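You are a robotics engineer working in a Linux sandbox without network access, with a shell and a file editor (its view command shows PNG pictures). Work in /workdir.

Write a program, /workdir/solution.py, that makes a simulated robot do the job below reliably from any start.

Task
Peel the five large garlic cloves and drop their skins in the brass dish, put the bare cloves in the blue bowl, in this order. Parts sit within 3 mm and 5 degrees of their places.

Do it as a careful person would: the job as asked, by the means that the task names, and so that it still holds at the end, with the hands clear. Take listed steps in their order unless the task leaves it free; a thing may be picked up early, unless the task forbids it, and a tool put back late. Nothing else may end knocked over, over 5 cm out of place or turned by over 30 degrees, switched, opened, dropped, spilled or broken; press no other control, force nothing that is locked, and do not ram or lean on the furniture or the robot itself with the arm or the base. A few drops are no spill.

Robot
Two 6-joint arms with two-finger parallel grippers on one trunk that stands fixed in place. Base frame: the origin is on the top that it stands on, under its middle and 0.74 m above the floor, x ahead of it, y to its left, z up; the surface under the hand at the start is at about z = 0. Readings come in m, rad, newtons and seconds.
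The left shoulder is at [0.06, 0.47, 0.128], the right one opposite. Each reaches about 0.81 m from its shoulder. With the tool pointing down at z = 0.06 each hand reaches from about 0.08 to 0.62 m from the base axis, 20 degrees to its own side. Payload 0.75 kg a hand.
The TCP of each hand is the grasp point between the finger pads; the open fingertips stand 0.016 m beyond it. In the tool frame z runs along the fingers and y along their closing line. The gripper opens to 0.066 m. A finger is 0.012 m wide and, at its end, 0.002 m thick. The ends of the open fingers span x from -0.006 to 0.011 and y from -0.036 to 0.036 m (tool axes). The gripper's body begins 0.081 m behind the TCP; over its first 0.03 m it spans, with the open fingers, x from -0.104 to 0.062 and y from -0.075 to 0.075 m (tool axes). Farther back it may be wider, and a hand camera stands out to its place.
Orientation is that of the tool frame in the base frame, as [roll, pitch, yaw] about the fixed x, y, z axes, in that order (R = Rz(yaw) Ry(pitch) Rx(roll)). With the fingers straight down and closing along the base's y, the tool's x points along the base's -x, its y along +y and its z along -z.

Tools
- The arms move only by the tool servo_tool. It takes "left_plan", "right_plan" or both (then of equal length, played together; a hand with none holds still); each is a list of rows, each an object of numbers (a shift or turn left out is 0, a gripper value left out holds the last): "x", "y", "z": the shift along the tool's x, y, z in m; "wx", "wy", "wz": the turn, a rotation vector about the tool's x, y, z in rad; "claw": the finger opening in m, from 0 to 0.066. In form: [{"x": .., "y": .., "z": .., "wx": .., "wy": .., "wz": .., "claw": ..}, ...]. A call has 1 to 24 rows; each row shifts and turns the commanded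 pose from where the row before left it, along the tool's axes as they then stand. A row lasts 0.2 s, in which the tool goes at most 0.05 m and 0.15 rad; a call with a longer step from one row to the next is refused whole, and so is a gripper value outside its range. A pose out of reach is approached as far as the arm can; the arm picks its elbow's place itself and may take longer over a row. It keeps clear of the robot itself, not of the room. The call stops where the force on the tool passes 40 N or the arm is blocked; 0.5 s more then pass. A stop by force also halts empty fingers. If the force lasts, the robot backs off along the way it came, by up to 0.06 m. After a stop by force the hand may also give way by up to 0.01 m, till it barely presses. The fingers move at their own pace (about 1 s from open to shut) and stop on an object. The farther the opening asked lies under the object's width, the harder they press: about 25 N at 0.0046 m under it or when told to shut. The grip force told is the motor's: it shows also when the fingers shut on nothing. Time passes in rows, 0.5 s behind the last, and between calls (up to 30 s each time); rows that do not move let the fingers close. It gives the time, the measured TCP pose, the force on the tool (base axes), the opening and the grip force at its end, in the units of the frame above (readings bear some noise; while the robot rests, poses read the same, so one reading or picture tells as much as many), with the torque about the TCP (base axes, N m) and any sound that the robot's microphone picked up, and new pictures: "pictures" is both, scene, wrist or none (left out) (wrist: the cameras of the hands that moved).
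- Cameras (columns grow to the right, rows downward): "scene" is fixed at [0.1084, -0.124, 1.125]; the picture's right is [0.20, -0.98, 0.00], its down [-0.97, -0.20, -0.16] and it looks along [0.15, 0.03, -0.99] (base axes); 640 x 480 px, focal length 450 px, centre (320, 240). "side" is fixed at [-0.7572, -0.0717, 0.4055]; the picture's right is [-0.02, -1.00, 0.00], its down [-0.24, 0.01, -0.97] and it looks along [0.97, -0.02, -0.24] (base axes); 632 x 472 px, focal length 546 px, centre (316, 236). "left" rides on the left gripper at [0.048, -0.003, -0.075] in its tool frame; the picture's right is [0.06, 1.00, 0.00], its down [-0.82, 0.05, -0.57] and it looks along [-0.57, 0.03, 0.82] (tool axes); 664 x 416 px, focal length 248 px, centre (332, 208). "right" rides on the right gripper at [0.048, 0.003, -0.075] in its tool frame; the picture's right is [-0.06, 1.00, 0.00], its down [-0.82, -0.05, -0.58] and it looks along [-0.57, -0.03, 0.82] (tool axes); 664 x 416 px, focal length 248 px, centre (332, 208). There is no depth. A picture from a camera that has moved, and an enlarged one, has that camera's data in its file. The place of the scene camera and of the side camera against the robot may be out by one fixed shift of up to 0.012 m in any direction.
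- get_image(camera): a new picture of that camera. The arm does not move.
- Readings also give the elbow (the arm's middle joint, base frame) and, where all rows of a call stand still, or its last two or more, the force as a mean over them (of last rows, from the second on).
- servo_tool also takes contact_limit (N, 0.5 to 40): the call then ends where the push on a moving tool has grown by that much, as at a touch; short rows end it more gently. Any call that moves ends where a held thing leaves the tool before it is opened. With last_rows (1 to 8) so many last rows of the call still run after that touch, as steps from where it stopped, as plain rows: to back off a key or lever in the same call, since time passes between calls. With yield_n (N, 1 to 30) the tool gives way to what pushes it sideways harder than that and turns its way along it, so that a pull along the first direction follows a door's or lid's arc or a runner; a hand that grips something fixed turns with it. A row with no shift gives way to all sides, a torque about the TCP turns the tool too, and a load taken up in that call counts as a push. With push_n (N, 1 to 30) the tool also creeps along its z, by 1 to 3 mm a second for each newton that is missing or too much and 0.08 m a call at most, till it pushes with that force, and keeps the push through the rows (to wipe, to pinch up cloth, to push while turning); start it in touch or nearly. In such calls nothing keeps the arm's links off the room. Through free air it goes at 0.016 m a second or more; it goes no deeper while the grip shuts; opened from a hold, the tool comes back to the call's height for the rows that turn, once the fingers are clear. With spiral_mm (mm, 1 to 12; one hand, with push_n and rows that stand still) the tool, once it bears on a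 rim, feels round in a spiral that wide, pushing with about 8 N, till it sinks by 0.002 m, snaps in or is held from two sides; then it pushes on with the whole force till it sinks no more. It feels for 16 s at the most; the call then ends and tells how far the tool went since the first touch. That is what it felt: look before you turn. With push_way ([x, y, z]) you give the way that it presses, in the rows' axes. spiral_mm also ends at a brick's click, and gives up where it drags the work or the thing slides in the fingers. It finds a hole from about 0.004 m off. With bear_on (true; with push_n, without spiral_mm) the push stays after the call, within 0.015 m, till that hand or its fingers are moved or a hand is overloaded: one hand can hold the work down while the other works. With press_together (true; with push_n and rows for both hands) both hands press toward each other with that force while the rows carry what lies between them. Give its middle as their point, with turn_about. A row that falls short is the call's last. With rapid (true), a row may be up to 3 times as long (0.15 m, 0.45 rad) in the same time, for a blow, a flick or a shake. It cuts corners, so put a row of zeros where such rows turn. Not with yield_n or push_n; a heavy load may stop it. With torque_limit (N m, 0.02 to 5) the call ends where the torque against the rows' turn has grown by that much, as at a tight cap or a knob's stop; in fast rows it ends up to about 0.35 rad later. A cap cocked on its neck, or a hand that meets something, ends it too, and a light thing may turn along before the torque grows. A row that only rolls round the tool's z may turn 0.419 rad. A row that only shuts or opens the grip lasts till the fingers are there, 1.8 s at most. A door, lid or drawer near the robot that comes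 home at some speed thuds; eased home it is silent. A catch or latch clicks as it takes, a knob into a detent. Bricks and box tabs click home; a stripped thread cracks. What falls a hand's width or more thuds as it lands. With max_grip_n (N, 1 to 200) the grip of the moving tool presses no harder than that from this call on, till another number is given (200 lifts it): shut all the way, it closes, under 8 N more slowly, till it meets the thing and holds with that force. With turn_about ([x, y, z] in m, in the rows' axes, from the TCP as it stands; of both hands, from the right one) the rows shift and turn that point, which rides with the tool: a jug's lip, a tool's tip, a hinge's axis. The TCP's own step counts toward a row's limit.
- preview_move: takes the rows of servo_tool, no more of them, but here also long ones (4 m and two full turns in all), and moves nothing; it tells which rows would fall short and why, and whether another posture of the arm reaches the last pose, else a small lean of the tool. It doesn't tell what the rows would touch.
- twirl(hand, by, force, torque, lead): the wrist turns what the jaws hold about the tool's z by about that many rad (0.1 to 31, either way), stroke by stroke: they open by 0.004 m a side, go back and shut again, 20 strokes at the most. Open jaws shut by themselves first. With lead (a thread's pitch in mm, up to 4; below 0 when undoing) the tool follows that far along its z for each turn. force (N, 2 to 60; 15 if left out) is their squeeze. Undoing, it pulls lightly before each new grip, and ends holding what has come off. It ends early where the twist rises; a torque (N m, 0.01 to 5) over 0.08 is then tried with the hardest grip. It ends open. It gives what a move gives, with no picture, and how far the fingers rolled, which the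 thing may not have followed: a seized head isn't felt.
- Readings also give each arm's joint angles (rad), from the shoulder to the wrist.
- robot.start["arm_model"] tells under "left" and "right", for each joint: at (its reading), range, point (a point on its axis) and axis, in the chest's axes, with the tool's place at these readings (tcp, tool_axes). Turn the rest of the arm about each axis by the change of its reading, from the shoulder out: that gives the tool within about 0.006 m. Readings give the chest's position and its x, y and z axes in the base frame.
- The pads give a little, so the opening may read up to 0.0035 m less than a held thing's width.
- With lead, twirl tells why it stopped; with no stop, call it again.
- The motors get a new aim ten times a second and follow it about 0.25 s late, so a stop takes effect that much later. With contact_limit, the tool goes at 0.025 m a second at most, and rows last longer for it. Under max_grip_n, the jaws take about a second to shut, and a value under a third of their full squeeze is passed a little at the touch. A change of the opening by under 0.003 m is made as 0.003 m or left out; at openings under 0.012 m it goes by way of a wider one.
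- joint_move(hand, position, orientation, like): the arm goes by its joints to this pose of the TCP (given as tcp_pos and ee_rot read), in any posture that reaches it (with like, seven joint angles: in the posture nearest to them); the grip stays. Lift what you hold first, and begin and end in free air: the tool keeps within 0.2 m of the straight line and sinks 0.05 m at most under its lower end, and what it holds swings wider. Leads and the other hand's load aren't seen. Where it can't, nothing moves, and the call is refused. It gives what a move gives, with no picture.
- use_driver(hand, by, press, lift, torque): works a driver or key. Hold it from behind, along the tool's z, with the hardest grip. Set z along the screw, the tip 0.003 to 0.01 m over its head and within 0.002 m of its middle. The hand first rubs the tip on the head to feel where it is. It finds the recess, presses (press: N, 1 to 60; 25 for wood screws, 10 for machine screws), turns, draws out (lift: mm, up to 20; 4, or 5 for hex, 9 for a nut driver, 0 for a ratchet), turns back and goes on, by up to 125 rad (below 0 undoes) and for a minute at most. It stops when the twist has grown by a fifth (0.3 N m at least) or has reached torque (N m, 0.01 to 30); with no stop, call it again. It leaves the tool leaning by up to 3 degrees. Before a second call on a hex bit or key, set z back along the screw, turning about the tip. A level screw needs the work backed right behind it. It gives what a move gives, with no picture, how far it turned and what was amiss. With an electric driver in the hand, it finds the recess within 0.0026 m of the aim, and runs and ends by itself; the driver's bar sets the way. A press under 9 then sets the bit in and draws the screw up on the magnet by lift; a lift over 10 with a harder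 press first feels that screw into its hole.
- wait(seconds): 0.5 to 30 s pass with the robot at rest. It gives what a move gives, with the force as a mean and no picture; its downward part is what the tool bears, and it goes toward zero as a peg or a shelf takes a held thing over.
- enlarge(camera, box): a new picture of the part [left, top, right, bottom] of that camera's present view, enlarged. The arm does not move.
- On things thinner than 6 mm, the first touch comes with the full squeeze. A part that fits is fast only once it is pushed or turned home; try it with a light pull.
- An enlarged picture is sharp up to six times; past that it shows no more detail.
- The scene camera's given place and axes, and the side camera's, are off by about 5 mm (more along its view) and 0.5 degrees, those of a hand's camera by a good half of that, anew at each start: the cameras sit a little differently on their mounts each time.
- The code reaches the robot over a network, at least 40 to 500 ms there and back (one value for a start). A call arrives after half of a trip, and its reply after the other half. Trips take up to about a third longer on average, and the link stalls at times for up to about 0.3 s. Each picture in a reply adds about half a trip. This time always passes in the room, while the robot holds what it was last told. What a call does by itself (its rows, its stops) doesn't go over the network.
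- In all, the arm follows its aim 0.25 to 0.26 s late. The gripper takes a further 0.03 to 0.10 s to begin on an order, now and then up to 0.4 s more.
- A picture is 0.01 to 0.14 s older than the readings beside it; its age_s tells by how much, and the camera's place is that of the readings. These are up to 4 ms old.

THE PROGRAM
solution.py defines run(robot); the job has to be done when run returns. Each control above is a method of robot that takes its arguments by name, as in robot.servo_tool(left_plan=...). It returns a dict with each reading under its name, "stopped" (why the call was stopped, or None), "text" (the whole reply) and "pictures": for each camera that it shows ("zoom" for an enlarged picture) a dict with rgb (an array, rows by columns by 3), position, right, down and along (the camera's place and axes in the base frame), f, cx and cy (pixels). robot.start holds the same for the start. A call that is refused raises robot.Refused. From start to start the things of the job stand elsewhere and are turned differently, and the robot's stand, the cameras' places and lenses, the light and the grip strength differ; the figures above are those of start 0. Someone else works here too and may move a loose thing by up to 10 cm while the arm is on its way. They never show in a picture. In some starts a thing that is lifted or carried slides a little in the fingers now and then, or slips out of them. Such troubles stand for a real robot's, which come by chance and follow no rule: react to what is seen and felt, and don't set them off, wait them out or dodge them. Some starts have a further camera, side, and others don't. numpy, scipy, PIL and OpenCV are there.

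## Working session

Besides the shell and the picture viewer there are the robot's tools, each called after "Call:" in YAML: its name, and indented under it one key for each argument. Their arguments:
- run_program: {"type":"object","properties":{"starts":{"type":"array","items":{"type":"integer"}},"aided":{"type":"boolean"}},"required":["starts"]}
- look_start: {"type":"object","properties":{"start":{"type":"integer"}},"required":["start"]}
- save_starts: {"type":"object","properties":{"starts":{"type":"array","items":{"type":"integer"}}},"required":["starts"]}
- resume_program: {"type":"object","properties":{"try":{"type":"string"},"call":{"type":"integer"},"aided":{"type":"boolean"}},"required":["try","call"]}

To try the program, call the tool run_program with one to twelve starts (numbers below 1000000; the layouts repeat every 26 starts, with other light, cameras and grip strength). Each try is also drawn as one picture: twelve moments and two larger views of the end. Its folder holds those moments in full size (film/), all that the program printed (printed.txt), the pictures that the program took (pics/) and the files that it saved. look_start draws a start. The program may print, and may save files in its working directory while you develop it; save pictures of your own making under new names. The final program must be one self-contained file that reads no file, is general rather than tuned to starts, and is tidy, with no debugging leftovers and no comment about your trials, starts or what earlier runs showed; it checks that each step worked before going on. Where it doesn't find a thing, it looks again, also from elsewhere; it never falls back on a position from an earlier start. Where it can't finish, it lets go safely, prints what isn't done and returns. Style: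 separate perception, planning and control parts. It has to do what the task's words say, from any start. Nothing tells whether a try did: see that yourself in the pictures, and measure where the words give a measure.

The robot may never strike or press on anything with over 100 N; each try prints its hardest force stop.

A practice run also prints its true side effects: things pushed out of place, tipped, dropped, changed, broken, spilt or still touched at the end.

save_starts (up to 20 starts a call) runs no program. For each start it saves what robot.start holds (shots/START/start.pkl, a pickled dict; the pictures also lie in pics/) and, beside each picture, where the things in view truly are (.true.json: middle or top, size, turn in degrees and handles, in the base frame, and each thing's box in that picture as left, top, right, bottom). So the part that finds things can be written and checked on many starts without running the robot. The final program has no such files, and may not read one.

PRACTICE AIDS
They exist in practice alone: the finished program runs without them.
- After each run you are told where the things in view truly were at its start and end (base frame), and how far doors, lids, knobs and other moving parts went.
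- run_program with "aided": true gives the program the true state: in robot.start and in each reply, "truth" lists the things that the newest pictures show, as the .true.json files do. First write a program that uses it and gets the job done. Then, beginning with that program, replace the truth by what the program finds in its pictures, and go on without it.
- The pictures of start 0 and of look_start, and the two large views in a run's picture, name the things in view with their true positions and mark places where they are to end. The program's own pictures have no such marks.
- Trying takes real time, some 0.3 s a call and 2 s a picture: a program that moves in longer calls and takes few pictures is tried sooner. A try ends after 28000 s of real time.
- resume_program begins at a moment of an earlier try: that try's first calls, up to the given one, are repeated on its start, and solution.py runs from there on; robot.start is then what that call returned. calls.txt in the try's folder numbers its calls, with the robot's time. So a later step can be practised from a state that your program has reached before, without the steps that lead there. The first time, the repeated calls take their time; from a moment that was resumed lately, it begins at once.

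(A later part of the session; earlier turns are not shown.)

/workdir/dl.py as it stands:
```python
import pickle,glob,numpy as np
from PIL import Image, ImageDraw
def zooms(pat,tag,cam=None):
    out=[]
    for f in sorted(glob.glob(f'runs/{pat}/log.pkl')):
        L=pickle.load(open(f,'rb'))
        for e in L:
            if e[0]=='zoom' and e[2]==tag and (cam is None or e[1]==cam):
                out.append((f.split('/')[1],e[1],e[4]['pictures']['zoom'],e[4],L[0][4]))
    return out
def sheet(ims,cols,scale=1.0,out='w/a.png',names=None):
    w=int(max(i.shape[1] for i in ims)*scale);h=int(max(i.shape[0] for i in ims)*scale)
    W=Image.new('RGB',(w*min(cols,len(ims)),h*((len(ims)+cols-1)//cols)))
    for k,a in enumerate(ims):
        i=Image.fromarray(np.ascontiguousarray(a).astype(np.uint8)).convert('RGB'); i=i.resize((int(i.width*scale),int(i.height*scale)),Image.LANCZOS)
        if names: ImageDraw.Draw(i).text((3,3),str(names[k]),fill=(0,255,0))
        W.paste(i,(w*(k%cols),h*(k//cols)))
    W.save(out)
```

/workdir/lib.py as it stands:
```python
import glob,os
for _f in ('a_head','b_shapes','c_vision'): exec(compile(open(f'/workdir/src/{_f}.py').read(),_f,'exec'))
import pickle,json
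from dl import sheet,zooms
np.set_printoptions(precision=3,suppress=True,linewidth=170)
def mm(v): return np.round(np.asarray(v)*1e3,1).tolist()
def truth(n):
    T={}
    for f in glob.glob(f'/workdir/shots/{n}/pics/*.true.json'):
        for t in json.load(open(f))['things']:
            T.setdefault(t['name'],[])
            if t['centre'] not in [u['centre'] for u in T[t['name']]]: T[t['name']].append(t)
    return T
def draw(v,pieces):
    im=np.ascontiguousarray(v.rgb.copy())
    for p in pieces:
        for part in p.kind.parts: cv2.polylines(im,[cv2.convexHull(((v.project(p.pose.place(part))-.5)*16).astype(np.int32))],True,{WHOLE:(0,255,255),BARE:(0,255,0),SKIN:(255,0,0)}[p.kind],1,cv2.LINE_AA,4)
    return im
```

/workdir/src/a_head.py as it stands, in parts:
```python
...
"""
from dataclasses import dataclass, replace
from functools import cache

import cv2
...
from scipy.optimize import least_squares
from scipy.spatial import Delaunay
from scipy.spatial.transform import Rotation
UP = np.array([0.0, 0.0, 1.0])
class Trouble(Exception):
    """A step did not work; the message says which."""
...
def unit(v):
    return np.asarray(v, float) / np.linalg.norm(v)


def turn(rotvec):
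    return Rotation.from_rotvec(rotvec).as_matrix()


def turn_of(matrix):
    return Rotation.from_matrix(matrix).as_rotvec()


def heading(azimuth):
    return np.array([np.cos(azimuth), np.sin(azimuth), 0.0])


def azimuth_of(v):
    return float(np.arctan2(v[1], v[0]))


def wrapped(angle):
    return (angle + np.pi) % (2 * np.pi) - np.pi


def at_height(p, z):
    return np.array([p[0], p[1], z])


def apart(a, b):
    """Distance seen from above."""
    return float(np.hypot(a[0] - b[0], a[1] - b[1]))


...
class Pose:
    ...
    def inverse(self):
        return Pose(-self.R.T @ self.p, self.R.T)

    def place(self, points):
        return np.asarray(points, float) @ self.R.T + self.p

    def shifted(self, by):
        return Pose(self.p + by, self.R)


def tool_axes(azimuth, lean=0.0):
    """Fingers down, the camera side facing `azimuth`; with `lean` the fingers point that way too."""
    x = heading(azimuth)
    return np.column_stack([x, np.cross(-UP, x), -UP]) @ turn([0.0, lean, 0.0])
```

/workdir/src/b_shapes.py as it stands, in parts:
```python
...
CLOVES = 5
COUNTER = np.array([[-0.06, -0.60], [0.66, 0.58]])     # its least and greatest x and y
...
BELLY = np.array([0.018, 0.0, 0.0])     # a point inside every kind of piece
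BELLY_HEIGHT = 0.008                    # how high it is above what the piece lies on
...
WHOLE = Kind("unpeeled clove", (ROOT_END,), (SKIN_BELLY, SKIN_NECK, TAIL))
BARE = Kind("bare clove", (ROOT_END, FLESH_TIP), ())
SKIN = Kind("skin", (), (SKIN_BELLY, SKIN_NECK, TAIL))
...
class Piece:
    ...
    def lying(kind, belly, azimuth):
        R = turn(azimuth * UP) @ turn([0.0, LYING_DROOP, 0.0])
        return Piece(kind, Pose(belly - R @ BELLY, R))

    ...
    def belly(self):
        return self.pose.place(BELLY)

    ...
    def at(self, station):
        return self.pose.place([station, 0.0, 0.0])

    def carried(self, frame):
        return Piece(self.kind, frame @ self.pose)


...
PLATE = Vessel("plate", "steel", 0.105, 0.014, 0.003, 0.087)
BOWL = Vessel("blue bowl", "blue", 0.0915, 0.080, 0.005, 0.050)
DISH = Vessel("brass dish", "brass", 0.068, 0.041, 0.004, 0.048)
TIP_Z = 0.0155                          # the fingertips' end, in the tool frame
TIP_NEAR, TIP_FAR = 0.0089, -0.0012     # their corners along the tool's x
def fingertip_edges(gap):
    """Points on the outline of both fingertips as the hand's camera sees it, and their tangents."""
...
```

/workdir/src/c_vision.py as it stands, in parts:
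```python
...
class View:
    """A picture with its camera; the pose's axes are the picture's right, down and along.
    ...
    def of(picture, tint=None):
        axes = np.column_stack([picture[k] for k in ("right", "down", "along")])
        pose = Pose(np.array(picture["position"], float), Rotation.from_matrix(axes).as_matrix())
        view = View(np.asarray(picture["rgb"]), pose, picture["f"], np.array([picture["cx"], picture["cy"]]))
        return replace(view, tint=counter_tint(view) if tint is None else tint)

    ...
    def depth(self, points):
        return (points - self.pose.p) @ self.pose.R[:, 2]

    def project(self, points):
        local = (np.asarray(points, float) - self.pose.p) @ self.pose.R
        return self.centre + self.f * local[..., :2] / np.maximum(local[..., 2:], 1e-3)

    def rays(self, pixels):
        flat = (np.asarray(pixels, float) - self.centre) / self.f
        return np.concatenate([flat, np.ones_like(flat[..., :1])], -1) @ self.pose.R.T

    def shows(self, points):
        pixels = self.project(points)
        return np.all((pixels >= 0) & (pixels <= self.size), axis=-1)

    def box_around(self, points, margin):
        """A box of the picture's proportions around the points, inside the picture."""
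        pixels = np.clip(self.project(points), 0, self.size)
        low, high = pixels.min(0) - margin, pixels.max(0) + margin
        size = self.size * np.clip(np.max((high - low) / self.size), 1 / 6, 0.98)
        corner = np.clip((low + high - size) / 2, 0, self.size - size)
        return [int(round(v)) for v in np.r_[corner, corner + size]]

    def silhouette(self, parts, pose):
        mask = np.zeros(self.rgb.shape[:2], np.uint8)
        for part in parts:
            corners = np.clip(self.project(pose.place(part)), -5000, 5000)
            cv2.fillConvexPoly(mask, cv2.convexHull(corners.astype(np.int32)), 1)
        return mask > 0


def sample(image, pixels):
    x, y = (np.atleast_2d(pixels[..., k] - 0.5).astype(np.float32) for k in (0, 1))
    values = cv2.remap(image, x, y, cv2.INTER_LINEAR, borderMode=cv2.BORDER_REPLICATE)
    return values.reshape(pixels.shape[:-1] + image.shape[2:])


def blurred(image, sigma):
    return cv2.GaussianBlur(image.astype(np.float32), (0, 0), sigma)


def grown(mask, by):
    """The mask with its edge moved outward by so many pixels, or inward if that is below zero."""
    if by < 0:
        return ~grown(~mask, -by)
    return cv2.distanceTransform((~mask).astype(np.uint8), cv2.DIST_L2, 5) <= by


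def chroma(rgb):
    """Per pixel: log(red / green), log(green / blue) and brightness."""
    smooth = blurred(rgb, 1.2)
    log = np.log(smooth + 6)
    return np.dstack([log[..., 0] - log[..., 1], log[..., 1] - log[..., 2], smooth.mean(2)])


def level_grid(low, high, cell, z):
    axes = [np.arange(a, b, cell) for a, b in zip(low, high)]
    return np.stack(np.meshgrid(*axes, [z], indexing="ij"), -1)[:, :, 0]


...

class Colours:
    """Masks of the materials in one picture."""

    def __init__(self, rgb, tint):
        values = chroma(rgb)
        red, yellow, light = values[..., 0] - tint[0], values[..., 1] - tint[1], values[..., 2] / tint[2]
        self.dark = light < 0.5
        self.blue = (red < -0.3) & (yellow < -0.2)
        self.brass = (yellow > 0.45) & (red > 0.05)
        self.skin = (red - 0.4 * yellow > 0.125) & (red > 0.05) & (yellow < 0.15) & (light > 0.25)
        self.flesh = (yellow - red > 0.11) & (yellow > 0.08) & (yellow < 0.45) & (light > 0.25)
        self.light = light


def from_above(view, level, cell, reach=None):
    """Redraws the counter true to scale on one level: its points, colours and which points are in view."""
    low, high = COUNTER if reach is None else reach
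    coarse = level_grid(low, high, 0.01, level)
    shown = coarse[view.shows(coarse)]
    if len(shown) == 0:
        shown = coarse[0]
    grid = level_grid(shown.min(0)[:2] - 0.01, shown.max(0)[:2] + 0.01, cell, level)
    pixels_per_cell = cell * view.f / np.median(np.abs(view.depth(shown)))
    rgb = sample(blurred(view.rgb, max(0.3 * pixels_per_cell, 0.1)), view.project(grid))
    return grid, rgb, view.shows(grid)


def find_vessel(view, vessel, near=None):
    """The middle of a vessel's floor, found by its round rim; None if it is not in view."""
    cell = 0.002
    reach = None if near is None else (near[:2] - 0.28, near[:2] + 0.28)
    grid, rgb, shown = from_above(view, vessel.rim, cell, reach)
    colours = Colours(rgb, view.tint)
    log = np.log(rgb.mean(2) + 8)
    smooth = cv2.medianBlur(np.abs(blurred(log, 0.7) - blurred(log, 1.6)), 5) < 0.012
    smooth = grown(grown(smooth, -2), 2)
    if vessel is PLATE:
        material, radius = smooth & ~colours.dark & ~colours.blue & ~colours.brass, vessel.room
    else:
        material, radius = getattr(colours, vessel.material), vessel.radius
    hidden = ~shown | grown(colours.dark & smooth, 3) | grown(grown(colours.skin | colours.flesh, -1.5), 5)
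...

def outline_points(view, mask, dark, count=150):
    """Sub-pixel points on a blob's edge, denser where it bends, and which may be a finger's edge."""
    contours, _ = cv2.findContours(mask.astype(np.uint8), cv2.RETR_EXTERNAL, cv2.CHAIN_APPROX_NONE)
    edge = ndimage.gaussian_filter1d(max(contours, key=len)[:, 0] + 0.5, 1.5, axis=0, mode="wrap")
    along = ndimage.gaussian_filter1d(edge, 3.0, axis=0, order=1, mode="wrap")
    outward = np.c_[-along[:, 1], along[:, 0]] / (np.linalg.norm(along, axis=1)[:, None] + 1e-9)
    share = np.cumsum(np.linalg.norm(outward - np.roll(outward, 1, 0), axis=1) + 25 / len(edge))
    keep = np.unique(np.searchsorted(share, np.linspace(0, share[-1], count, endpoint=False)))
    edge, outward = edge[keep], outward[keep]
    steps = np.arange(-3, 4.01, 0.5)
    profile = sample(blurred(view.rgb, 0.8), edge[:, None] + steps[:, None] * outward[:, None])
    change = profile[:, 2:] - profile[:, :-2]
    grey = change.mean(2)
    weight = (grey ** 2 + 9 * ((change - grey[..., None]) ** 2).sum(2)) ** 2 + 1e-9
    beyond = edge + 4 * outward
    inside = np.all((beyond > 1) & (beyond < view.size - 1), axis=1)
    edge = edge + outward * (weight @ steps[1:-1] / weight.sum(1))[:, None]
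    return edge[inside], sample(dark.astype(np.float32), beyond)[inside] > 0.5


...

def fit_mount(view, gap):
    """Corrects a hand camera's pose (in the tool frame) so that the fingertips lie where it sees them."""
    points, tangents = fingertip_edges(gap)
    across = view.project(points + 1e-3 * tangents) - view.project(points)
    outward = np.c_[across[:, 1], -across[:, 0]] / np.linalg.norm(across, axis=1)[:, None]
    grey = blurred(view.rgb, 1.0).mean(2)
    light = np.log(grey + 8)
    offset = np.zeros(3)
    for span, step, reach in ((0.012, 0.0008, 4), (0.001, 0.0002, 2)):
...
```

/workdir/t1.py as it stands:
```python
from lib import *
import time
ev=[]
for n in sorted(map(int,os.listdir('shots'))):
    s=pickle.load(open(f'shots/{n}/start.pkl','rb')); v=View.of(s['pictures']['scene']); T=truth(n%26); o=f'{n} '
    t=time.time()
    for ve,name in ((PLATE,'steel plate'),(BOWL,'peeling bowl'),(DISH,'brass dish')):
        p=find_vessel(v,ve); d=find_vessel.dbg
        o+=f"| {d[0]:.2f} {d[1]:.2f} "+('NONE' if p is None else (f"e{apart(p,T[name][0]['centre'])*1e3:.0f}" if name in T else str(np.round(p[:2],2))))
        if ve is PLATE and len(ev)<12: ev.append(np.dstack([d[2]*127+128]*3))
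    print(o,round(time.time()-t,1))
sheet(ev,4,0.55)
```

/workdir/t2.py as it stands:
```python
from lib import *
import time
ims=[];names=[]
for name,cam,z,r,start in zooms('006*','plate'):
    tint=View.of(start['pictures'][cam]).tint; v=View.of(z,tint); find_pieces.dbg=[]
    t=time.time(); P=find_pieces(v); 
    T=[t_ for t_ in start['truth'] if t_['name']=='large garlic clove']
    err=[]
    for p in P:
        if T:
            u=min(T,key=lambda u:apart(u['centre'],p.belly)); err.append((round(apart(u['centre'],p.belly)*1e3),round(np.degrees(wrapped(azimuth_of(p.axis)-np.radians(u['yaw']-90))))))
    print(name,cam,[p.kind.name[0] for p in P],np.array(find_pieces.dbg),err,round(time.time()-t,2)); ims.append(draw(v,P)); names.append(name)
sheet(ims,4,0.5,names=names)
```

View /workdir/w/a.png

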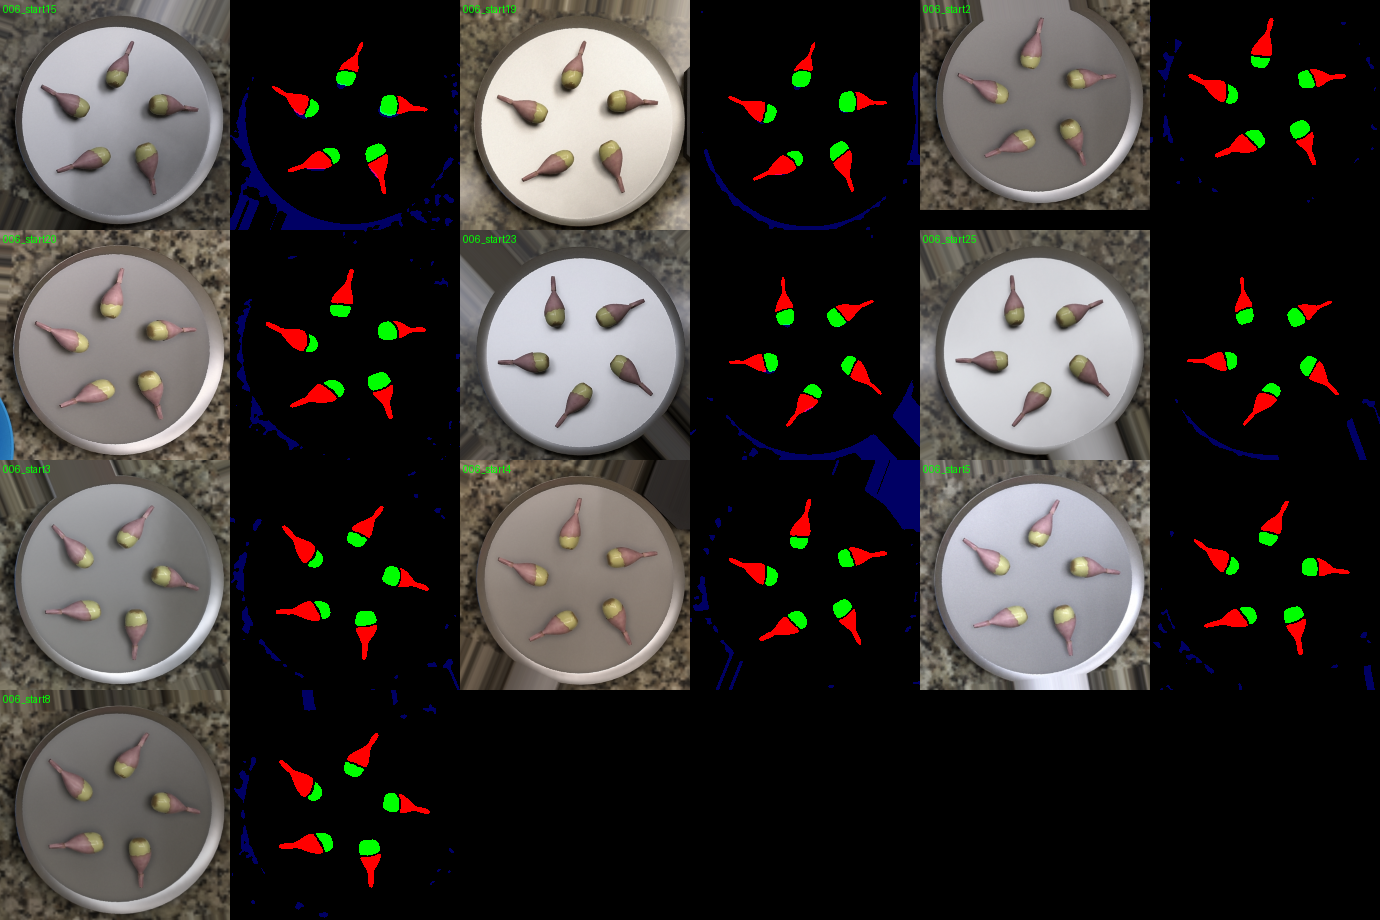

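```bash
cd /workdir && python - <<'E'
s=open('src/c_vision.py').read()
a=s.index('class Colours:'); b=s.index('def outline_points')
s=s[:a]+'''class Colours:
    """Masks of the materials in one picture."""

    def __init__(self, view):
        values = chroma(view.rgb)
        red, yellow = values[..., 0] - view.tint[0], values[..., 1] - view.tint[1]
        light = values[..., 2] / view.tint[2]
        self.dark = light < 0.5
        self.blue = (red < -0.3) & (yellow < -0.2)
        self.brass = (yellow > 0.45) & (red > 0.05)
        self.skin = (red - 0.4 * yellow > 0.125) & (red > 0.05) & (yellow < 0.15) & (light > 0.25)
        self.flesh = (yellow - red > 0.11) & (yellow > 0.05) & (yellow < 0.45) & (light > 0.25)


class Chart:
    """Redraws the counter as from straight above, true to scale on one level."""

    def __init__(self, view, level, cell):
        coarse = level_grid(*COUNTER, 0.01, level)
        shown = coarse[view.shows(coarse)] if view.shows(coarse).any() else coarse[0]
        self.points = level_grid(shown.min(0)[:2] - 0.01, shown.max(0)[:2] + 0.01, cell, level)
        self.pixels, self.shown = view.project(self.points), view.shows(self.points)
        self.pixels_per_cell = cell * view.f / np.abs(view.depth(shown)).min()

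    def image(self, image):
        return sample(blurred(image, 0.3 * self.pixels_per_cell), self.pixels)

    def mask(self, mask):
        return (self.image(mask) > 0.5) & self.shown


def find_vessel(view, vessel):
    """The middle of a vessel's floor, found by its round edge; None if it is not in view."""
    cell = 0.002
    chart, colours = Chart(view, vessel.rim, cell), Colours(view)
    log = np.log(chart.image(view.rgb.mean(2)) + 8)
    smooth = cv2.medianBlur(np.abs(blurred(log, 0.7) - blurred(log, 1.6)), 5) < 0.012
    smooth = grown(grown(smooth, -2), 2)
    if vessel is PLATE:
        material, radius = smooth & chart.mask(~(colours.dark | colours.blue | colours.brass)), vessel.room
    else:
        material, radius = chart.mask(getattr(colours, vessel.material)), vessel.radius
    hidden = (~chart.shown | grown(smooth & chart.mask(colours.dark), 3)
              | grown(grown(chart.mask(colours.skin | colours.flesh), -1.5), 5))
    evidence = np.where(material, 1.0, np.where(hidden, 0.0, -1.0)).astype(np.float32)
    offsets = cell * np.arange(-60, 61)
    beyond = np.hypot(offsets, offsets[:, None]) - radius
    inner, outer = (cv2.filter2D(evidence, -1, (ring / ring.sum()).astype(np.float32), borderType=cv2.BORDER_CONSTANT)
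                    for ring in ((-0.035 < beyond) & (beyond < 0), (0 < beyond) & (beyond < 0.025)))
    best = np.unravel_index(np.argmax(inner - outer), inner.shape)
    find_vessel.dbg=(inner[best],outer[best],evidence)
    return at_height(chart.points[best], vessel.floor) if inner[best] > 0.3 and outer[best] < -0.3 else None


@cache
def footprint(kind):
    """Points spread evenly over a lying piece, from its belly, and what each shows: 0 flesh, 1 skin, 2 either."""
    grid = level_grid((0.0, -0.011), (0.055, 0.012), 0.0022, 0.0).reshape(-1, 3)
    inside = np.any([Delaunay(part[:, :2]).find_simplex(grid[:, :2]) >= 0 for part in kind.parts], axis=0)
    stations = grid[inside, 0]
    if kind is WHOLE:
        material = np.select([stations < 0.010, stations > 0.018], [0, 1], 2)
    else:
        material = np.full(len(stations), int(kind is SKIN))
    return grid[inside] - BELLY, material


def best_footprint(masks, cell):
    """The footprint that explains most of the masks: its match, kind, azimuth, belly's cell and all its cells."""
    spots = np.argwhere(grown(masks[2], -0.002 / cell))
    spots = spots[spots.sum(1) % 2 == 0]
    azimuths = np.radians(np.arange(0, 360, 7.5))
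    most, best = -np.inf, (0.0, None, None, None, None)
    for kind in (WHOLE, BARE, SKIN) if len(spots) else ():
        points, material = footprint(kind)
        offsets = np.round(points @ turn(-azimuths[:, None] * UP) / cell).astype(int)[..., :2]
        hits = np.array([masks[material, spots[:, :1] + o[:, 0], spots[:, 1:] + o[:, 1]].sum(1) for o in offsets])
        k, spot = np.unravel_index(ndimage.gaussian_filter1d(hits * 1.0, 1, axis=0, mode="wrap").argmax(), hits.shape)
        gain = hits[k, spot] - 0.3 * len(points)
        if gain > most:
            most, best = gain, (hits[k, spot] / len(points), kind, azimuths[k], spots[spot], spots[spot] + offsets[k])
    return best


def find_pieces(view, floor=PLATE.floor):
    """The cloves and skins that lie in view."""
    cell, pad = 0.001, 36
    chart, colours = Chart(view, floor + BELLY_HEIGHT, cell), Colours(view)
    flesh, skin = (mask & ~grown(grown(grown(mask, 2), -27), 35)      # without patches too large for pieces
                   for mask in (chart.mask(colours.flesh), chart.mask(colours.skin)))
    masks = np.array([flesh, skin, grown(grown(flesh | skin, 1.5), -1.5)])
    labels, _ = ndimage.label(grown(grown(masks[2], -3.5), 22))
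    pieces = []
    for label, box in enumerate(ndimage.find_objects(labels), 1):
        left = np.pad(masks[:, box[0], box[1]] & (labels[box] == label), ((0, 0), (pad, pad), (pad, pad)))
        while True:
            match, kind, azimuth, spot, cells = best_footprint(left, cell)
            if match < 0.62:
                break
            pieces.append(Piece.lying(kind, chart.points[box][0, 0] + cell * np.r_[spot - pad, 0], azimuth))
            find_pieces.dbg.append(round(match,2))
            taken = np.zeros(left.shape[1:], bool)
            taken[tuple(cells.T)] = True
            left &= ~grown(taken, 2.5)
    return pieces
find_pieces.dbg=[]


'''+s[b:]
open('src/c_vision.py','w').write(s)
E
sed -i "s/zooms('006\*','plate')/zooms('006*',sys.argv[1],sys.argv[2])/; s/^import time/import time,sys/" t2.py
python t2.py plate scene; python t2.py hover left;  python t1.py | awk '{print $1,$3,$4,$5}' | paste - - - - - -; python t2.py hover left >/dev/null
```

```text
006_start15 scene ['u', 'u', 'u', 'u', 'u'] [0.95 0.95 0.93 0.88 0.87] [(6, -1), (6, 4), (6, 3), (5, -2), (7, 5)] 0.32
006_start19 scene ['u', 'u', 'u', 'u', 'u'] [0.95 0.94 0.94 0.91 0.86] [(4, -8), (4, 4), (4, 5), (4, -1), (4, 0)] 0.3
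006_start2 scene ['u', 'u', 'u', 'u', 'u'] [0.98 0.94 0.95 0.92 0.87] [(23, -3), (21, 4), (24, 6), (23, -2), (24, 5)] 0.31
006_start20 scene ['u', 'u', 'u', 'u', 'u'] [0.95 0.96 0.95 0.91 0.88] [(9, -8), (5, -3), (6, 6), (7, 5), (6, -1)] 0.32
006_start23 scene ['u', 'u', 'u', 'u', 'u'] [0.93 0.92 0.9  0.9  0.88] [(7, -3), (8, -3), (7, 1), (8, 2), (8, 4)] 0.3
006_start25 scene ['u', 'u', 'u', 'u', 'u'] [0.93 0.94 0.91 0.88 0.84] [(4, -2), (3, 2), (4, 3), (4, -2), (3, 4)] 0.28
006_start3 scene ['u', 'u', 'u', 'u', 'u'] [0.92 0.94 0.94 0.93 0.91] [(7, -1), (9, -4), (8, 3), (9, 5), (9, -2)] 0.31
006_start4 scene ['u', 'u', 'u', 'u', 'u'] [0.95 0.96 0.94 0.9  0.9 ] [(7, 0), (7, 1), (7, 3), (7, -4), (7, 2)] 0.3
006_start5 scene ['u', 'u', 'u', 'u', 'u'] [0.96 0.94 0.93 0.91 0.89] [(12, -1), (14, -6), (13, 0), (11, 1), (12, 2)] 0.3
006_start8 scene ['u', 'u', 'u', 'u', 'u'] [0.95 0.96 0.93 0.94 0.9 ] [(3, -1), (4, -6), (4, -1), (2, 2), (4, 1)] 0.31
006_start15 left ['u', 'u', 'u', 'u', 'u'] [0.95 0.94 0.91 0.75 0.73] [(7, -17), (3, -9), (12, -1), (16, -4), (16, -26)] 0.3
006_start15 left ['u', 'u', 'u', 'u', 'u'] [0.97 0.95 0.92 0.91 0.85] [(19, -19), (5, -10), (15, -11), (8, -9), (17, -9)] 0.3
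006_start19 left ['u', 'u', 'u', 'u', 'u'] [0.98 0.95 0.94 0.82 0.77] [(24, 0), (16, -8), (20, -1), (12, -11), (22, -3)] 0.3
006_start19 left ['u', 'u', 'u', 'b'] [0.98 0.98 0.95 0.76] [(16, -11), (23, -1), (18, 0), (26, -31)] 0.21
006_start2 left ['u', 'u', 'u', 'u', 'u'] [0.97 0.92 0.93 0.8  0.77] [(4, -2), (6, 5), (9, 6), (1, 4), (5, 4)] 0.3
006_start2 left ['u', 'u', 'u', 'u'] [0.97 0.95 0.96 0.87] [(4, -4), (3, -2), (7, 5), (7, -3)] 0.23
006_start20 left ['u', 'u', 'u', 'u'] [0.95 0.93 0.92 0.81] [(4, -2), (7, 7), (4, -1), (4, 5)] 0.26
006_start20 left ['u', 'u', 'u', 'u'] [0.95 0.95 0.96 0.73] [(5, -3), (7, 7), (6, -2), (5, -19)] 0.22
006_start23 left ['u', 'u', 'u', 'u', 'u'] [0.95 0.93 0.94 0.81 0.75] [(4, -3), (2, 4), (2, 4), (5, 2), (5, 1)] 0.3
006_start23 left ['u', 'u', 'u', 'u', 'u'] [0.95 0.96 0.88 0.72 0.64] [(5, -3), (5, 4), (5, 9), (0, 9), (3, -10)] 0.26
006_start25 left ['u', 'u', 'u'] [0.98 0.98 0.96] [(17, -10), (23, -2), (20, -2)] 0.22
006_start25 left ['u', 'u', 'u', 'u', 'u'] [0.96 0.95 0.93 0.88 0.76] [(15, -2), (15, -2), (16, 2), (11, -10), (13, 3)] 0.31
006_start3 left ['u', 'u', 'u', 'u'] [0.93 0.91 0.91 0.9 ] [(11, 3), (14, -4), (10, 5), (16, 6)] 0.26
006_start3 left ['u', 'u', 'u', 'u', 'u'] [0.97 0.95 0.88 0.8  0.67] [(6, -2), (10, 6), (14, 7), (11, 3), (6, -4)] 0.26
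006_start4 left ['u', 'u', 'u', 'u', 'u'] [0.95 0.92 0.93 0.84 0.66] [(6, -5), (2, 3), (4, -5), (7, 0), (8, -15)] 0.28
006_start4 left ['u', 'u', 'u', 'u', 'u'] [0.91 0.91 0.92 0.88 0.84] [(8, -5), (11, -7), (7, 2), (9, -7), (6, 3)] 0.3
006_start5 left ['u', 'u', 'u', 'u', 'u'] [0.98 0.96 0.94 0.85 0.78] [(4, -8), (3, -7), (5, 2), (6, -6), (5, -16)] 0.3
006_start5 left ['u', 'u', 'u', 'u', 'u'] [0.95 0.95 0.93 0.83 0.67] [(4, -7), (1, -6), (4, 2), (7, -1), (7, -23)] 0.29
006_start8 left ['u', 'u', 'u', 'u'] [0.94 0.95 0.95 0.91] [(14, -16), (16, -8), (17, 2), (19, 1)] 0.22
006_start8 left ['u', 'u', 'u', 'u', 'u'] [0.95 0.88 0.86 0.88 0.83] [(19, -6), (17, 1), (17, -1), (18, 2), (17, -1)] 0.28
0 0.69 -0.93 e8|	1 0.65 -0.85 e2|	2 0.81 -0.91 e26|	3 0.78 -0.89 e9|	4 0.82 -0.87 e4|	5 0.78 -0.88 e12|
6 0.82 -0.87 e14|	7 0.69 -0.91 e12|	8 0.79 -0.88 e4|	9 0.83 -0.85 e11|	10 0.81 -0.86 e16|	11 0.82 -0.89 e9|
12 0.84 -0.85 e8|	13 0.71 -0.92 e6|	14 0.78 -0.93 e16|	15 0.65 -0.93 e8|	16 0.77 -0.87 e9|	17 0.75 -0.97 e10|
18 0.79 -0.89 e9|	19 0.63 -0.87 e4|	20 0.81 -0.77 e10|	21 0.67 -0.88 e4|	22 0.74 -0.87 e20|	23 0.59 -0.95 e9|
24 0.76 -0.88 e6|	25 0.63 -0.92 e8|	26 0.75 -0.87 e21|	27 0.65 -0.90 e14|	28 0.83 -0.93 e13|	29 0.86 -0.93 e1|
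30 0.76 -0.86 e8|	31 0.76 -0.93 e5|	32 0.62 -0.93 e8|	33 0.68 -0.88 e2|	34 0.75 -0.90 e14|	35 0.71 -0.94 e13|
36 0.83 -0.86 e6|	37 0.69 -0.89 e5|	38 0.77 -0.92 e15|	39 0.70 -0.90 e9|	40 0.71 -0.86 e10|	41 0.69 -0.89 e11|
42 0.68 -0.91 e19|	43 0.75 -0.92 e17|	44 0.81 -0.95 e10|	45 0.67 -0.95 e13|	46 0.74 -0.93 e11|	47 0.69 -0.92 e2|
48 0.75 -0.92 e11|	49 0.84 -0.86 e17|	50 0.68 -0.87 e4|	51 0.69 -0.89 e19|	56 0.78 -0.86 e21|	58 0.73 -0.92 e13|
71 0.72 -0.93 e14|	77 0.66 -0.91 e21|	82 0.82 -0.88 e21|	84 0.79 -0.91 e10|	97 0.62 -0.88 e7|	103 0.64 -0.95 e8|
108 0.69 -0.80 e2|	110 0.82 -0.93 e3|	123 0.62 -0.93 e12|	129 0.67 -0.91 e5|	134 0.78 -0.87 e10|	155 0.64 -0.86 e5|
```

View /workdir/w/a.png

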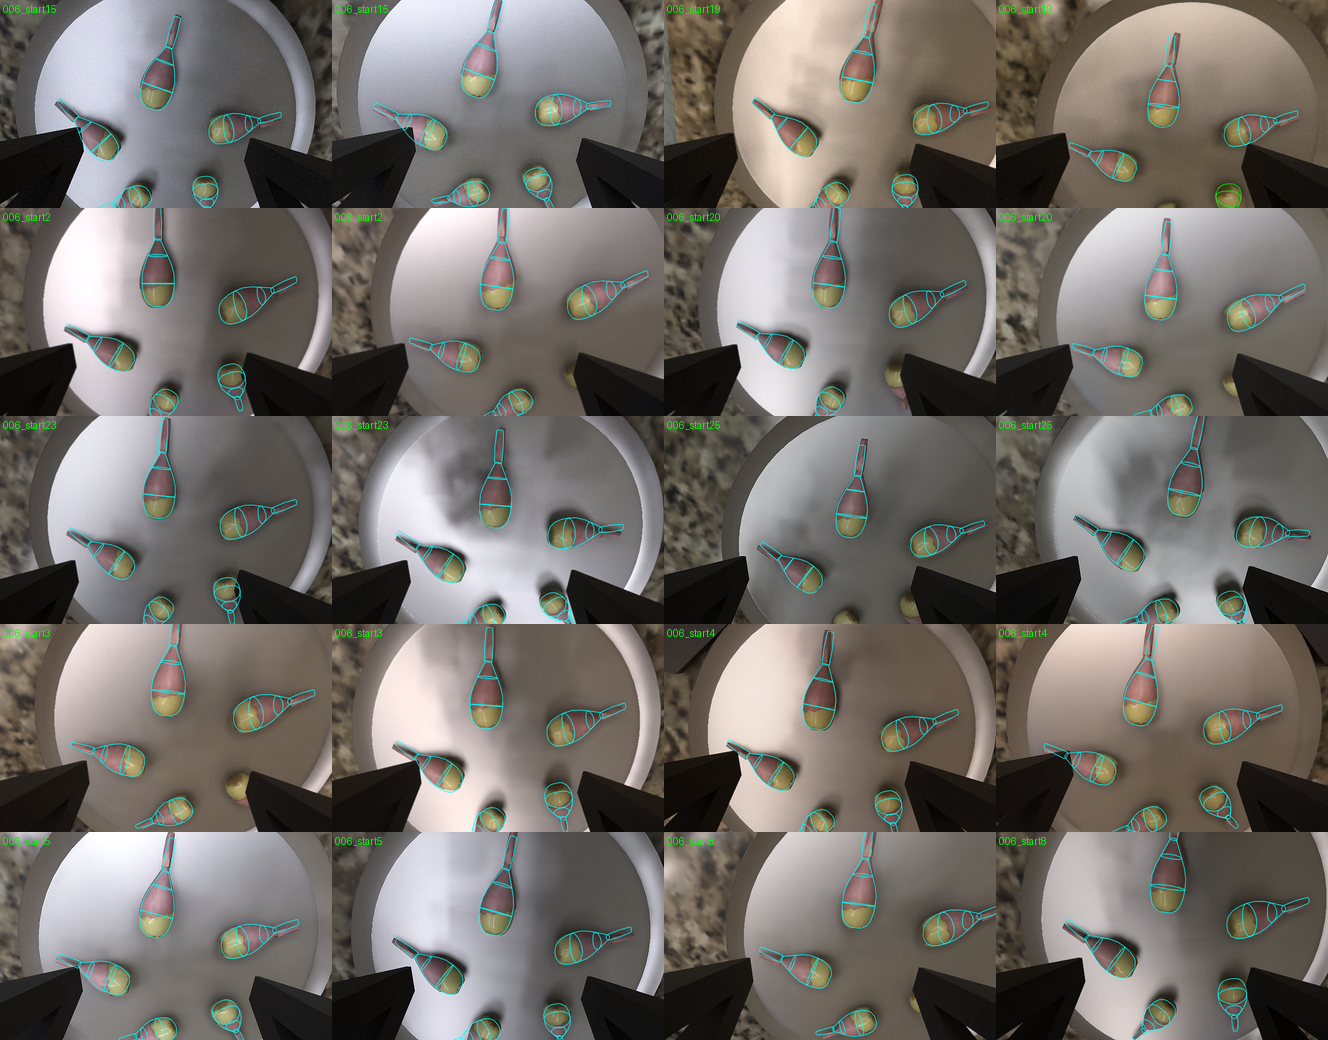

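```bash
cd /workdir && python - <<'E'
import pickle,numpy as np
s=pickle.load(open('shots/2/start.pkl','rb'))
print([k for k in s]); m=s['arm_model']['left']
for k in m: print(k,np.round(np.array(m[k],float),3).tolist() if not isinstance(m[k],str) else m[k])
print(s['text'][:1500])
E
grep -rhi "short\|stopp\|block" runs/00[3-7]*/printed.txt | cut -c1-400 | sort | uniq | head -12
```

```text
['stopped', 'text', 'time', 'left_tcp_pos', 'left_ee_rot', 'left_force', 'left_wrist_torque', 'left_finger_gap', 'left_grip_force', 'left_joint angles', 'left_elbow', 'right_tcp_pos', 'right_ee_rot', 'right_force', 'right_wrist_torque', 'right_finger_gap', 'right_grip_force', 'right_joint angles', 'right_elbow', 'chest position', 'chest axes', 'pictures', 'arm_model']
at [0.337, -0.336, 0.0, 1.458, -0.002, 2.033, 0.336]
range [[-3.054, 3.054], [-1.815, 1.222], [0.0, 0.0], [0.035, 3.107], [-3.054, 3.054], [-1.833, 2.199], [-3.054, 3.054]]
point [[0.06, 0.47, -0.048], [0.06, 0.47, 0.0], [0.06, 0.47, 0.0], [0.02, 0.484, 0.303], [0.19, 0.424, 0.39], [0.275, 0.395, 0.433], [0.274, 0.395, 0.328]]
axis [[0.0, 0.0, -1.0], [0.331, 0.944, 0.0], [0.0, 0.0, 0.0], [0.331, 0.944, 0.0], [-0.85, 0.298, -0.434], [0.33, 0.944, 0.001], [0.012, -0.006, 1.0]]
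slides [0.0, 0.0, 0.0, 0.0, 0.0, 0.0, 0.0]
tcp [0.272, 0.396, 0.233]
tool_axes [[-1.0, -0.001, 0.011], [-0.001, 1.0, 0.006], [-0.011, 0.006, -1.0]]
time: 0.0
left_tcp_pos: [0.2725, 0.3959, 0.3613]
left_ee_rot: [3.136, -0.01, -3.142]
left_force: [0.4, 0.4, 0.1]
left_wrist_torque: [0.02, 0.02, 0.01]
left_finger_gap: 0.066
left_grip_force: 0.2
left_joint angles: [0.337, -0.337, 0.0, 1.457, -0.002, 2.033, 0.337]
left_elbow: [0.0201, 0.4842, 0.431]
right_tcp_pos: [0.3951, -0.4687, 0.2031]
right_ee_rot: [3.14, -0.014, 3.14]
right_force: [-0.1, 0.1, 0.6]
right_wrist_torque: [-0.04, 0.06, 0.02]
right_finger_gap: 0.066
right_grip_force: 0.2
right_joint angles: [0.002, -0.066, 0.0, 1.733, 0.002, 1.491, 0.002]
right_elbow: [0.1, -0.47, 0.4311]
chest position: [-0.0, -0.0001, 0.1281]
chest axes: [[1.0, 0.0, 0.0], [0.0, 1.0, 0.0], [0.0, 0.0, 1.0]]
 right t=79.9 p=[493.1, 6.1, 28.5] lag=[0.0, 0.0, 0.0] F=[-13.1, -10.7, -0.3] gap=0.0294 grip=0.0 q=[0.64, 1.09, 0.6, 0.7, 1.28, 1.49] stopped in row 5 (right hand): the force on the tool passed its limit at 46 N (the readings are from after the stop); the commanded pose is now the measured one
{'stopped': None, 'text': 'every row is in reach', 'every row is in reach': '', 'truth': [{'name': 'large clove skin', 'centre': [0.021, 0.163, 0.01], 'size': [0.022, 0.019, 0.038], 'yaw': -109.0, 'tilt': 98, 'foot_top_z': [-0.006, 0.027]}, {'name': 'large clove skin', 'centre': [0.071, 0.101, 0.01], 'size': [0.022, 0.019, 0.038], 'yaw': -24.0, 'tilt': 98, 'foot_top_z': [-0.006, 0.027]}, {'name': 
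```

```bash
cd /workdir && python - <<'E'
s=open('src/c_vision.py').read()
a=s.index('def outline_points'); b=s.index('def fit_mount')
s=s[:a]+'''def outline_points(view, mask, count=150):
    """Sub-pixel points on a blob's edge, denser where it bends, and a point just outside each."""
    contours, _ = cv2.findContours(mask.astype(np.uint8), cv2.RETR_EXTERNAL, cv2.CHAIN_APPROX_NONE)
    edge = ndimage.gaussian_filter1d(max(contours, key=len)[:, 0] + 0.5, 1.5, axis=0, mode="wrap")
    along = ndimage.gaussian_filter1d(edge, 3.0, axis=0, order=1, mode="wrap")
    outward = np.c_[-along[:, 1], along[:, 0]] / (np.linalg.norm(along, axis=1)[:, None] + 1e-9)
    share = np.cumsum(np.linalg.norm(outward - np.roll(outward, 1, 0), axis=1) + 25 / len(edge))
    keep = np.unique(np.searchsorted(share, np.linspace(0, share[-1], count, endpoint=False)))
    edge, outward = edge[keep], outward[keep]
    steps = np.arange(-3, 4.01, 0.5)
    profile = sample(blurred(view.rgb, 0.8), edge[:, None] + steps[:, None] * outward[:, None])
    change = profile[:, 2:] - profile[:, :-2]
    grey = change.mean(2)
    weight = (grey ** 2 + 9 * ((change - grey[..., None]) ** 2).sum(2)) ** 2 + 1e-9
    return edge + outward * (weight @ steps[1:-1] / weight.sum(1))[:, None], edge + 4 * outward


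def distance_to_outline(pixels, view, parts, pose):
    """Signed distance in pixels to the outline of a shape that is made of convex parts."""
    distances = []
    for part in parts:
        corners = view.project(pose.place(part))
        hull = corners[cv2.convexHull(corners.astype(np.float32), returnPoints=False)[:, 0]]
        side = np.roll(hull, -1, 0) - hull
        normal = np.c_[side[:, 1], -side[:, 0]] / (np.linalg.norm(side, axis=1)[:, None] + 1e-12)
        distances.append((pixels @ normal.T - (normal * hull).sum(1)).max(1))
    return np.min(distances, axis=0)


def fit_outline(view, edge, doubtful, guess, expected, turn_doubt, scales):
    """The pose whose outline lies on the edge points, and the misfit in m.

    `expected` is what is known beforehand: its axes are right within `turn_doubt` (rad, about each).
    Doubtful points may be the edge of a finger in front, so they count only near or outside the outline.
    """
    depth, parts = view.depth(expected.belly), expected.kind.parts
    mm_per_pixel = 1e3 * depth / view.f

    def pose_of(x):
        R = expected.pose.R @ turn(x[3:] * 0.05)
        return Pose(guess.place(BELLY) + view.pose.R @ x[:3] * 1e-3 - R @ BELLY, R)

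    def residuals(x, used, scale):
        pose = pose_of(x)
        off = distance_to_outline(edge[used], view, parts, pose) * mm_per_pixel / scale
        prior = np.r_[x[3:] * 0.05 / turn_doubt, (view.depth(pose.place(BELLY)) - depth) / 0.012]
        return np.r_[np.sign(off) * np.sqrt(np.log1p(off ** 2)), 1.5 * prior]

    x = np.r_[np.zeros(3), turn_of(expected.pose.R.T @ guess.R) / 0.05]
    used = ~doubtful if np.mean(doubtful) < 0.6 else np.ones_like(doubtful)
    for scale in scales:
        x = x + least_squares(lambda d: residuals(x + d, used, scale), np.zeros(6), max_nfev=25, ftol=1e-4).x
        off = distance_to_outline(edge, view, parts, pose_of(x)) * mm_per_pixel
        used = ~doubtful | (off > -0.6)
    return pose_of(x), 1e-3 * np.median(np.abs(off[used])) if used.any() else np.inf


def measure(view, expected, slack, turn_doubt):
    """The piece fitted closely to its outline; None if no such piece is within `slack` of its expected place."""
    kind, colours = expected.kind, Colours(view)
    pixels_per_mm = 1e-3 * view.f / view.depth(expected.belly)
    coloured = colours.flesh & bool(kind.flesh) | colours.skin & bool(kind.skin)
    coloured = grown(ndimage.binary_fill_holes(grown(coloured, 0.6 * pixels_per_mm)), -1.2 * pixels_per_mm)
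    coloured = grown(coloured, 0.6 * pixels_per_mm)
    pose = expected.pose
    for reach, scales in ((slack, (2.0, 0.7)), (0.002, (0.7, 0.3))):
        shape = view.silhouette(kind.parts, pose)
        labels, _ = ndimage.label(coloured & grown(shape, 1e3 * reach * pixels_per_mm))
        areas = np.bincount(labels.ravel(), minlength=2)[1:]
        if not shape.any() or areas.max() < 0.35 * shape.sum():
            return None
        blob = labels == areas.argmax() + 1
        if reach == slack:
            found, wanted = (view.rays(np.argwhere(mask).mean(0)[::-1]) for mask in (blob, shape))
            pose = pose.shifted((found - wanted) * view.depth(expected.belly))
        edge, outside = outline_points(view, blob)
        real = np.all((outside > 1) & (outside < view.size - 1), axis=1) & (sample(np.float32(coloured), outside) < 0.5)
        if real.sum() < 25:
            return None
        doubtful = sample(np.float32(colours.dark), outside[real]) > 0.5
        pose, misfit = fit_outline(view, edge[real], doubtful, pose, expected, np.array(turn_doubt), scales)
    body, colour = (kind.skin, colours.skin) if kind.skin else (kind.flesh, colours.flesh)
    body = view.silhouette(body, pose) & (colour | ~colours.dark)
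    measure.dbg=(pose,edge[real],misfit,colour[body].sum()/max(body.sum(),1))
    return Piece(kind, pose) if misfit < 0.0006 and colour[body].sum() > 0.65 * body.sum() else None


'''+s[b:]
open('src/c_vision.py','w').write(s)
E
cat > src/d_plan.py <<'E'
# ======================================================================================
# Planning
# ======================================================================================

TRAVEL_Z = 0.12                     # the fingertips and what they hold clear every rim
LEANS = np.radians([0, 12, 24, 36])
PEEL_LEAN = np.radians(35)
PEEL_POSE = Pose(np.array([0.40, 0.03, TRAVEL_Z]), tool_axes(-np.pi / 2, PEEL_LEAN))
PAD = np.array([0.003, 0.0, 0.009])     # where the pads bear, in the tool frame
PAD_EDGE = 0.0102                       # the pads' edge there, along the tool's x
ROOT_GRIP = 0.0115                      # that edge's station on a clove, just short of the skin
TAIL_GRIP = 0.040
HAND_DISCS = np.array([[-0.105, 0.0, -0.11], [-0.06, 0.0, -0.11], [0.0, -0.045, -0.09], [0.0, 0.045, -0.09],
                       [0.035, 0.0, -0.09]])       # with a radius of 0.03 they cover the gripper's body


def rolled(pose, angle):
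    return Pose(pose.p, pose.R @ turn([0, 0, angle]))


def path_between(a, b, step, more_roll=0.0):
    """Poses on the straight way from a to b, one for each row, with some more roll about the tool's z."""
    axis = np.cross(a.R[:, 2], b.R[:, 2])
    swing = axis * np.arctan2(np.linalg.norm(axis), a.R[:, 2] @ b.R[:, 2]) / (np.linalg.norm(axis) + 1e-12)
    roll = turn_of((turn(swing) @ a.R).T @ b.R)[2] + more_roll
    count = int(np.ceil(max(np.linalg.norm(b.p - a.p) / step, np.hypot(np.linalg.norm(swing), roll) / 0.14, 1e-3)))
    shares = np.arange(1, count + 1) / count
    return [rolled(Pose(a.p + t * (b.p - a.p), turn(t * swing) @ a.R), t * roll) for t in shares]


class Reach:
    """What one arm can do, from the model that the robot gives."""

    def __init__(self, start, hand):
        model = start["arm_model"][hand]
        self.moving = [k for k, (low, high) in enumerate(model["range"]) if high > low]
        chest = Pose(np.array(start["chest position"]), np.array(start["chest axes"], float).T)
        self.zero = np.array(model["at"])[self.moving]
        self.range = np.array(model["range"])[self.moving]
        self.points = chest.place(model["point"])[self.moving]
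        self.axes = np.array([unit(chest.R @ model["axis"][k]) for k in self.moving])
        self.tool = chest @ Pose(np.array(model["tcp"]), Rotation.from_matrix(np.array(model["tool_axes"]).T).as_matrix())
        self.shoulder = self.points[0]
        self.side = np.sign(self.shoulder[1])
        self.posts = ((self.shoulder, 0.07), (chest.p, 0.03))       # parts of the robot, with their radii
        self.gate = np.array([0.36, 0.28 * self.side, TRAVEL_Z])    # here the hand has room to spin
        self.rest = at_height(self.shoulder + [0.30, 0.0, 0.0], 0.2)

    def forward(self, joints):
        """The tool's pose and its Jacobian."""
        link, points, axes = Pose(np.zeros(3), np.eye(3)), [], []
        for R, point, axis in zip(turn(self.axes * (joints - self.zero)[:, None]), self.points, self.axes):
            points.append(link.place(point))
            axes.append(link.R @ axis)
            link = link @ Pose(point - R @ point, R)
        tool = link @ self.tool
        return tool, np.hstack([np.cross(axes, tool.p - np.array(points)), axes]).T

    def follow(self, joints, poses):
        """For each pose, how far it is rolled beyond the last joint's range; None if one is out of reach."""
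        overrolls = []
        for pose in poses:
            for _ in range(15):
                tool, jacobian = self.forward(joints)
                error = np.r_[pose.p - tool.p, turn_of(pose.R @ tool.R.T)]
                if np.linalg.norm(error) < 1e-3:
                    break
                joints = joints + jacobian.T @ np.linalg.solve(jacobian @ jacobian.T + 1e-5 * np.eye(6), error)
            excess = joints - np.clip(joints, self.range[:, 0] + 0.05, self.range[:, 1] - 0.05)
            if np.linalg.norm(error) > 1e-3 or np.abs(excess[:-1]).max() > 0.03:
                return None
            overrolls.append(np.sign(self.axes[-1] @ self.tool.R[:, 2]) * excess[-1])
        return overrolls

    def route(self, joints, start, target, step, spin):
        """The path to a pose, rolling the way round that the wrist allows, and no farther than it allows."""
        options = []
        for more in (0, 2 * np.pi, -2 * np.pi) if spin else (0,):
            path = path_between(start, target, step, more)
            overrolls = self.follow(joints, path)
            if overrolls is None:
                return None
            options.append((abs(overrolls[-1]), [rolled(pose, -over) for pose, over in zip(path, overrolls)]))
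            if options[-1][0] < 0.06:
                break
        return min(options, key=lambda option: option[0])[1]

    def has_room(self, pose):
        """Whether the gripper stays clear of the robot's posts and of what is behind the counter."""
        discs = pose.place(HAND_DISCS)
        return discs[:, 0].max() + 0.03 < COUNTER[1, 0] and all(
            apart(disc, post) > radius + 0.03 for disc in discs for post, radius in self.posts)

    def can_work_at(self, pose):
        above = Pose(at_height(pose.p, TRAVEL_Z) + 0.03 * self.outward(pose.p), pose.R)
        path = path_between(self.tool, above, 0.08) + [pose.shifted(0.02 * self.outward(pose.p))]
        return self.has_room(pose) and self.follow(self.zero, path) is not None

    def outward(self, point):
        return heading(azimuth_of(point - self.shoulder))

    def twist(self, pose):
        """Where the hand's camera side faces, counted from the arm's own direction."""
        return wrapped(azimuth_of(pose.R[:, 0]) - azimuth_of(pose.p - self.shoulder))

    def upright(self, point, twist):
        return Pose(point, tool_axes(azimuth_of(point - self.shoulder) + twist))

    def leaning(self, point, azimuth, lean):
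        """Tool axes with the fingers down, then tilted away from the shoulder to reach farther."""
        return turn(lean * np.cross(-UP, self.outward(point))) @ tool_axes(azimuth)


def fingertips(pose, gap):
    return pose.place([[x, y, TIP_Z] for x in (TIP_NEAR, TIP_FAR) for y in (-gap / 2, gap / 2)])


@dataclass(frozen=True)
class Grasp:
    """How a lying piece is taken: by which arm, facing its tail or its root end, and how far leaning."""
    reach: Reach
    flipped: bool
    lean: float
    opening = 0.034

    def by_root(self, piece):
        """Whether this is the grip for peeling."""
        return piece.kind is WHOLE and self.reach.side > 0 and not self.flipped and self.lean == 0

    def pose(self, piece):
        R = self.reach.leaning(piece.belly, azimuth_of(piece.axis) + np.pi * self.flipped, self.lean)
        if self.by_root(piece):
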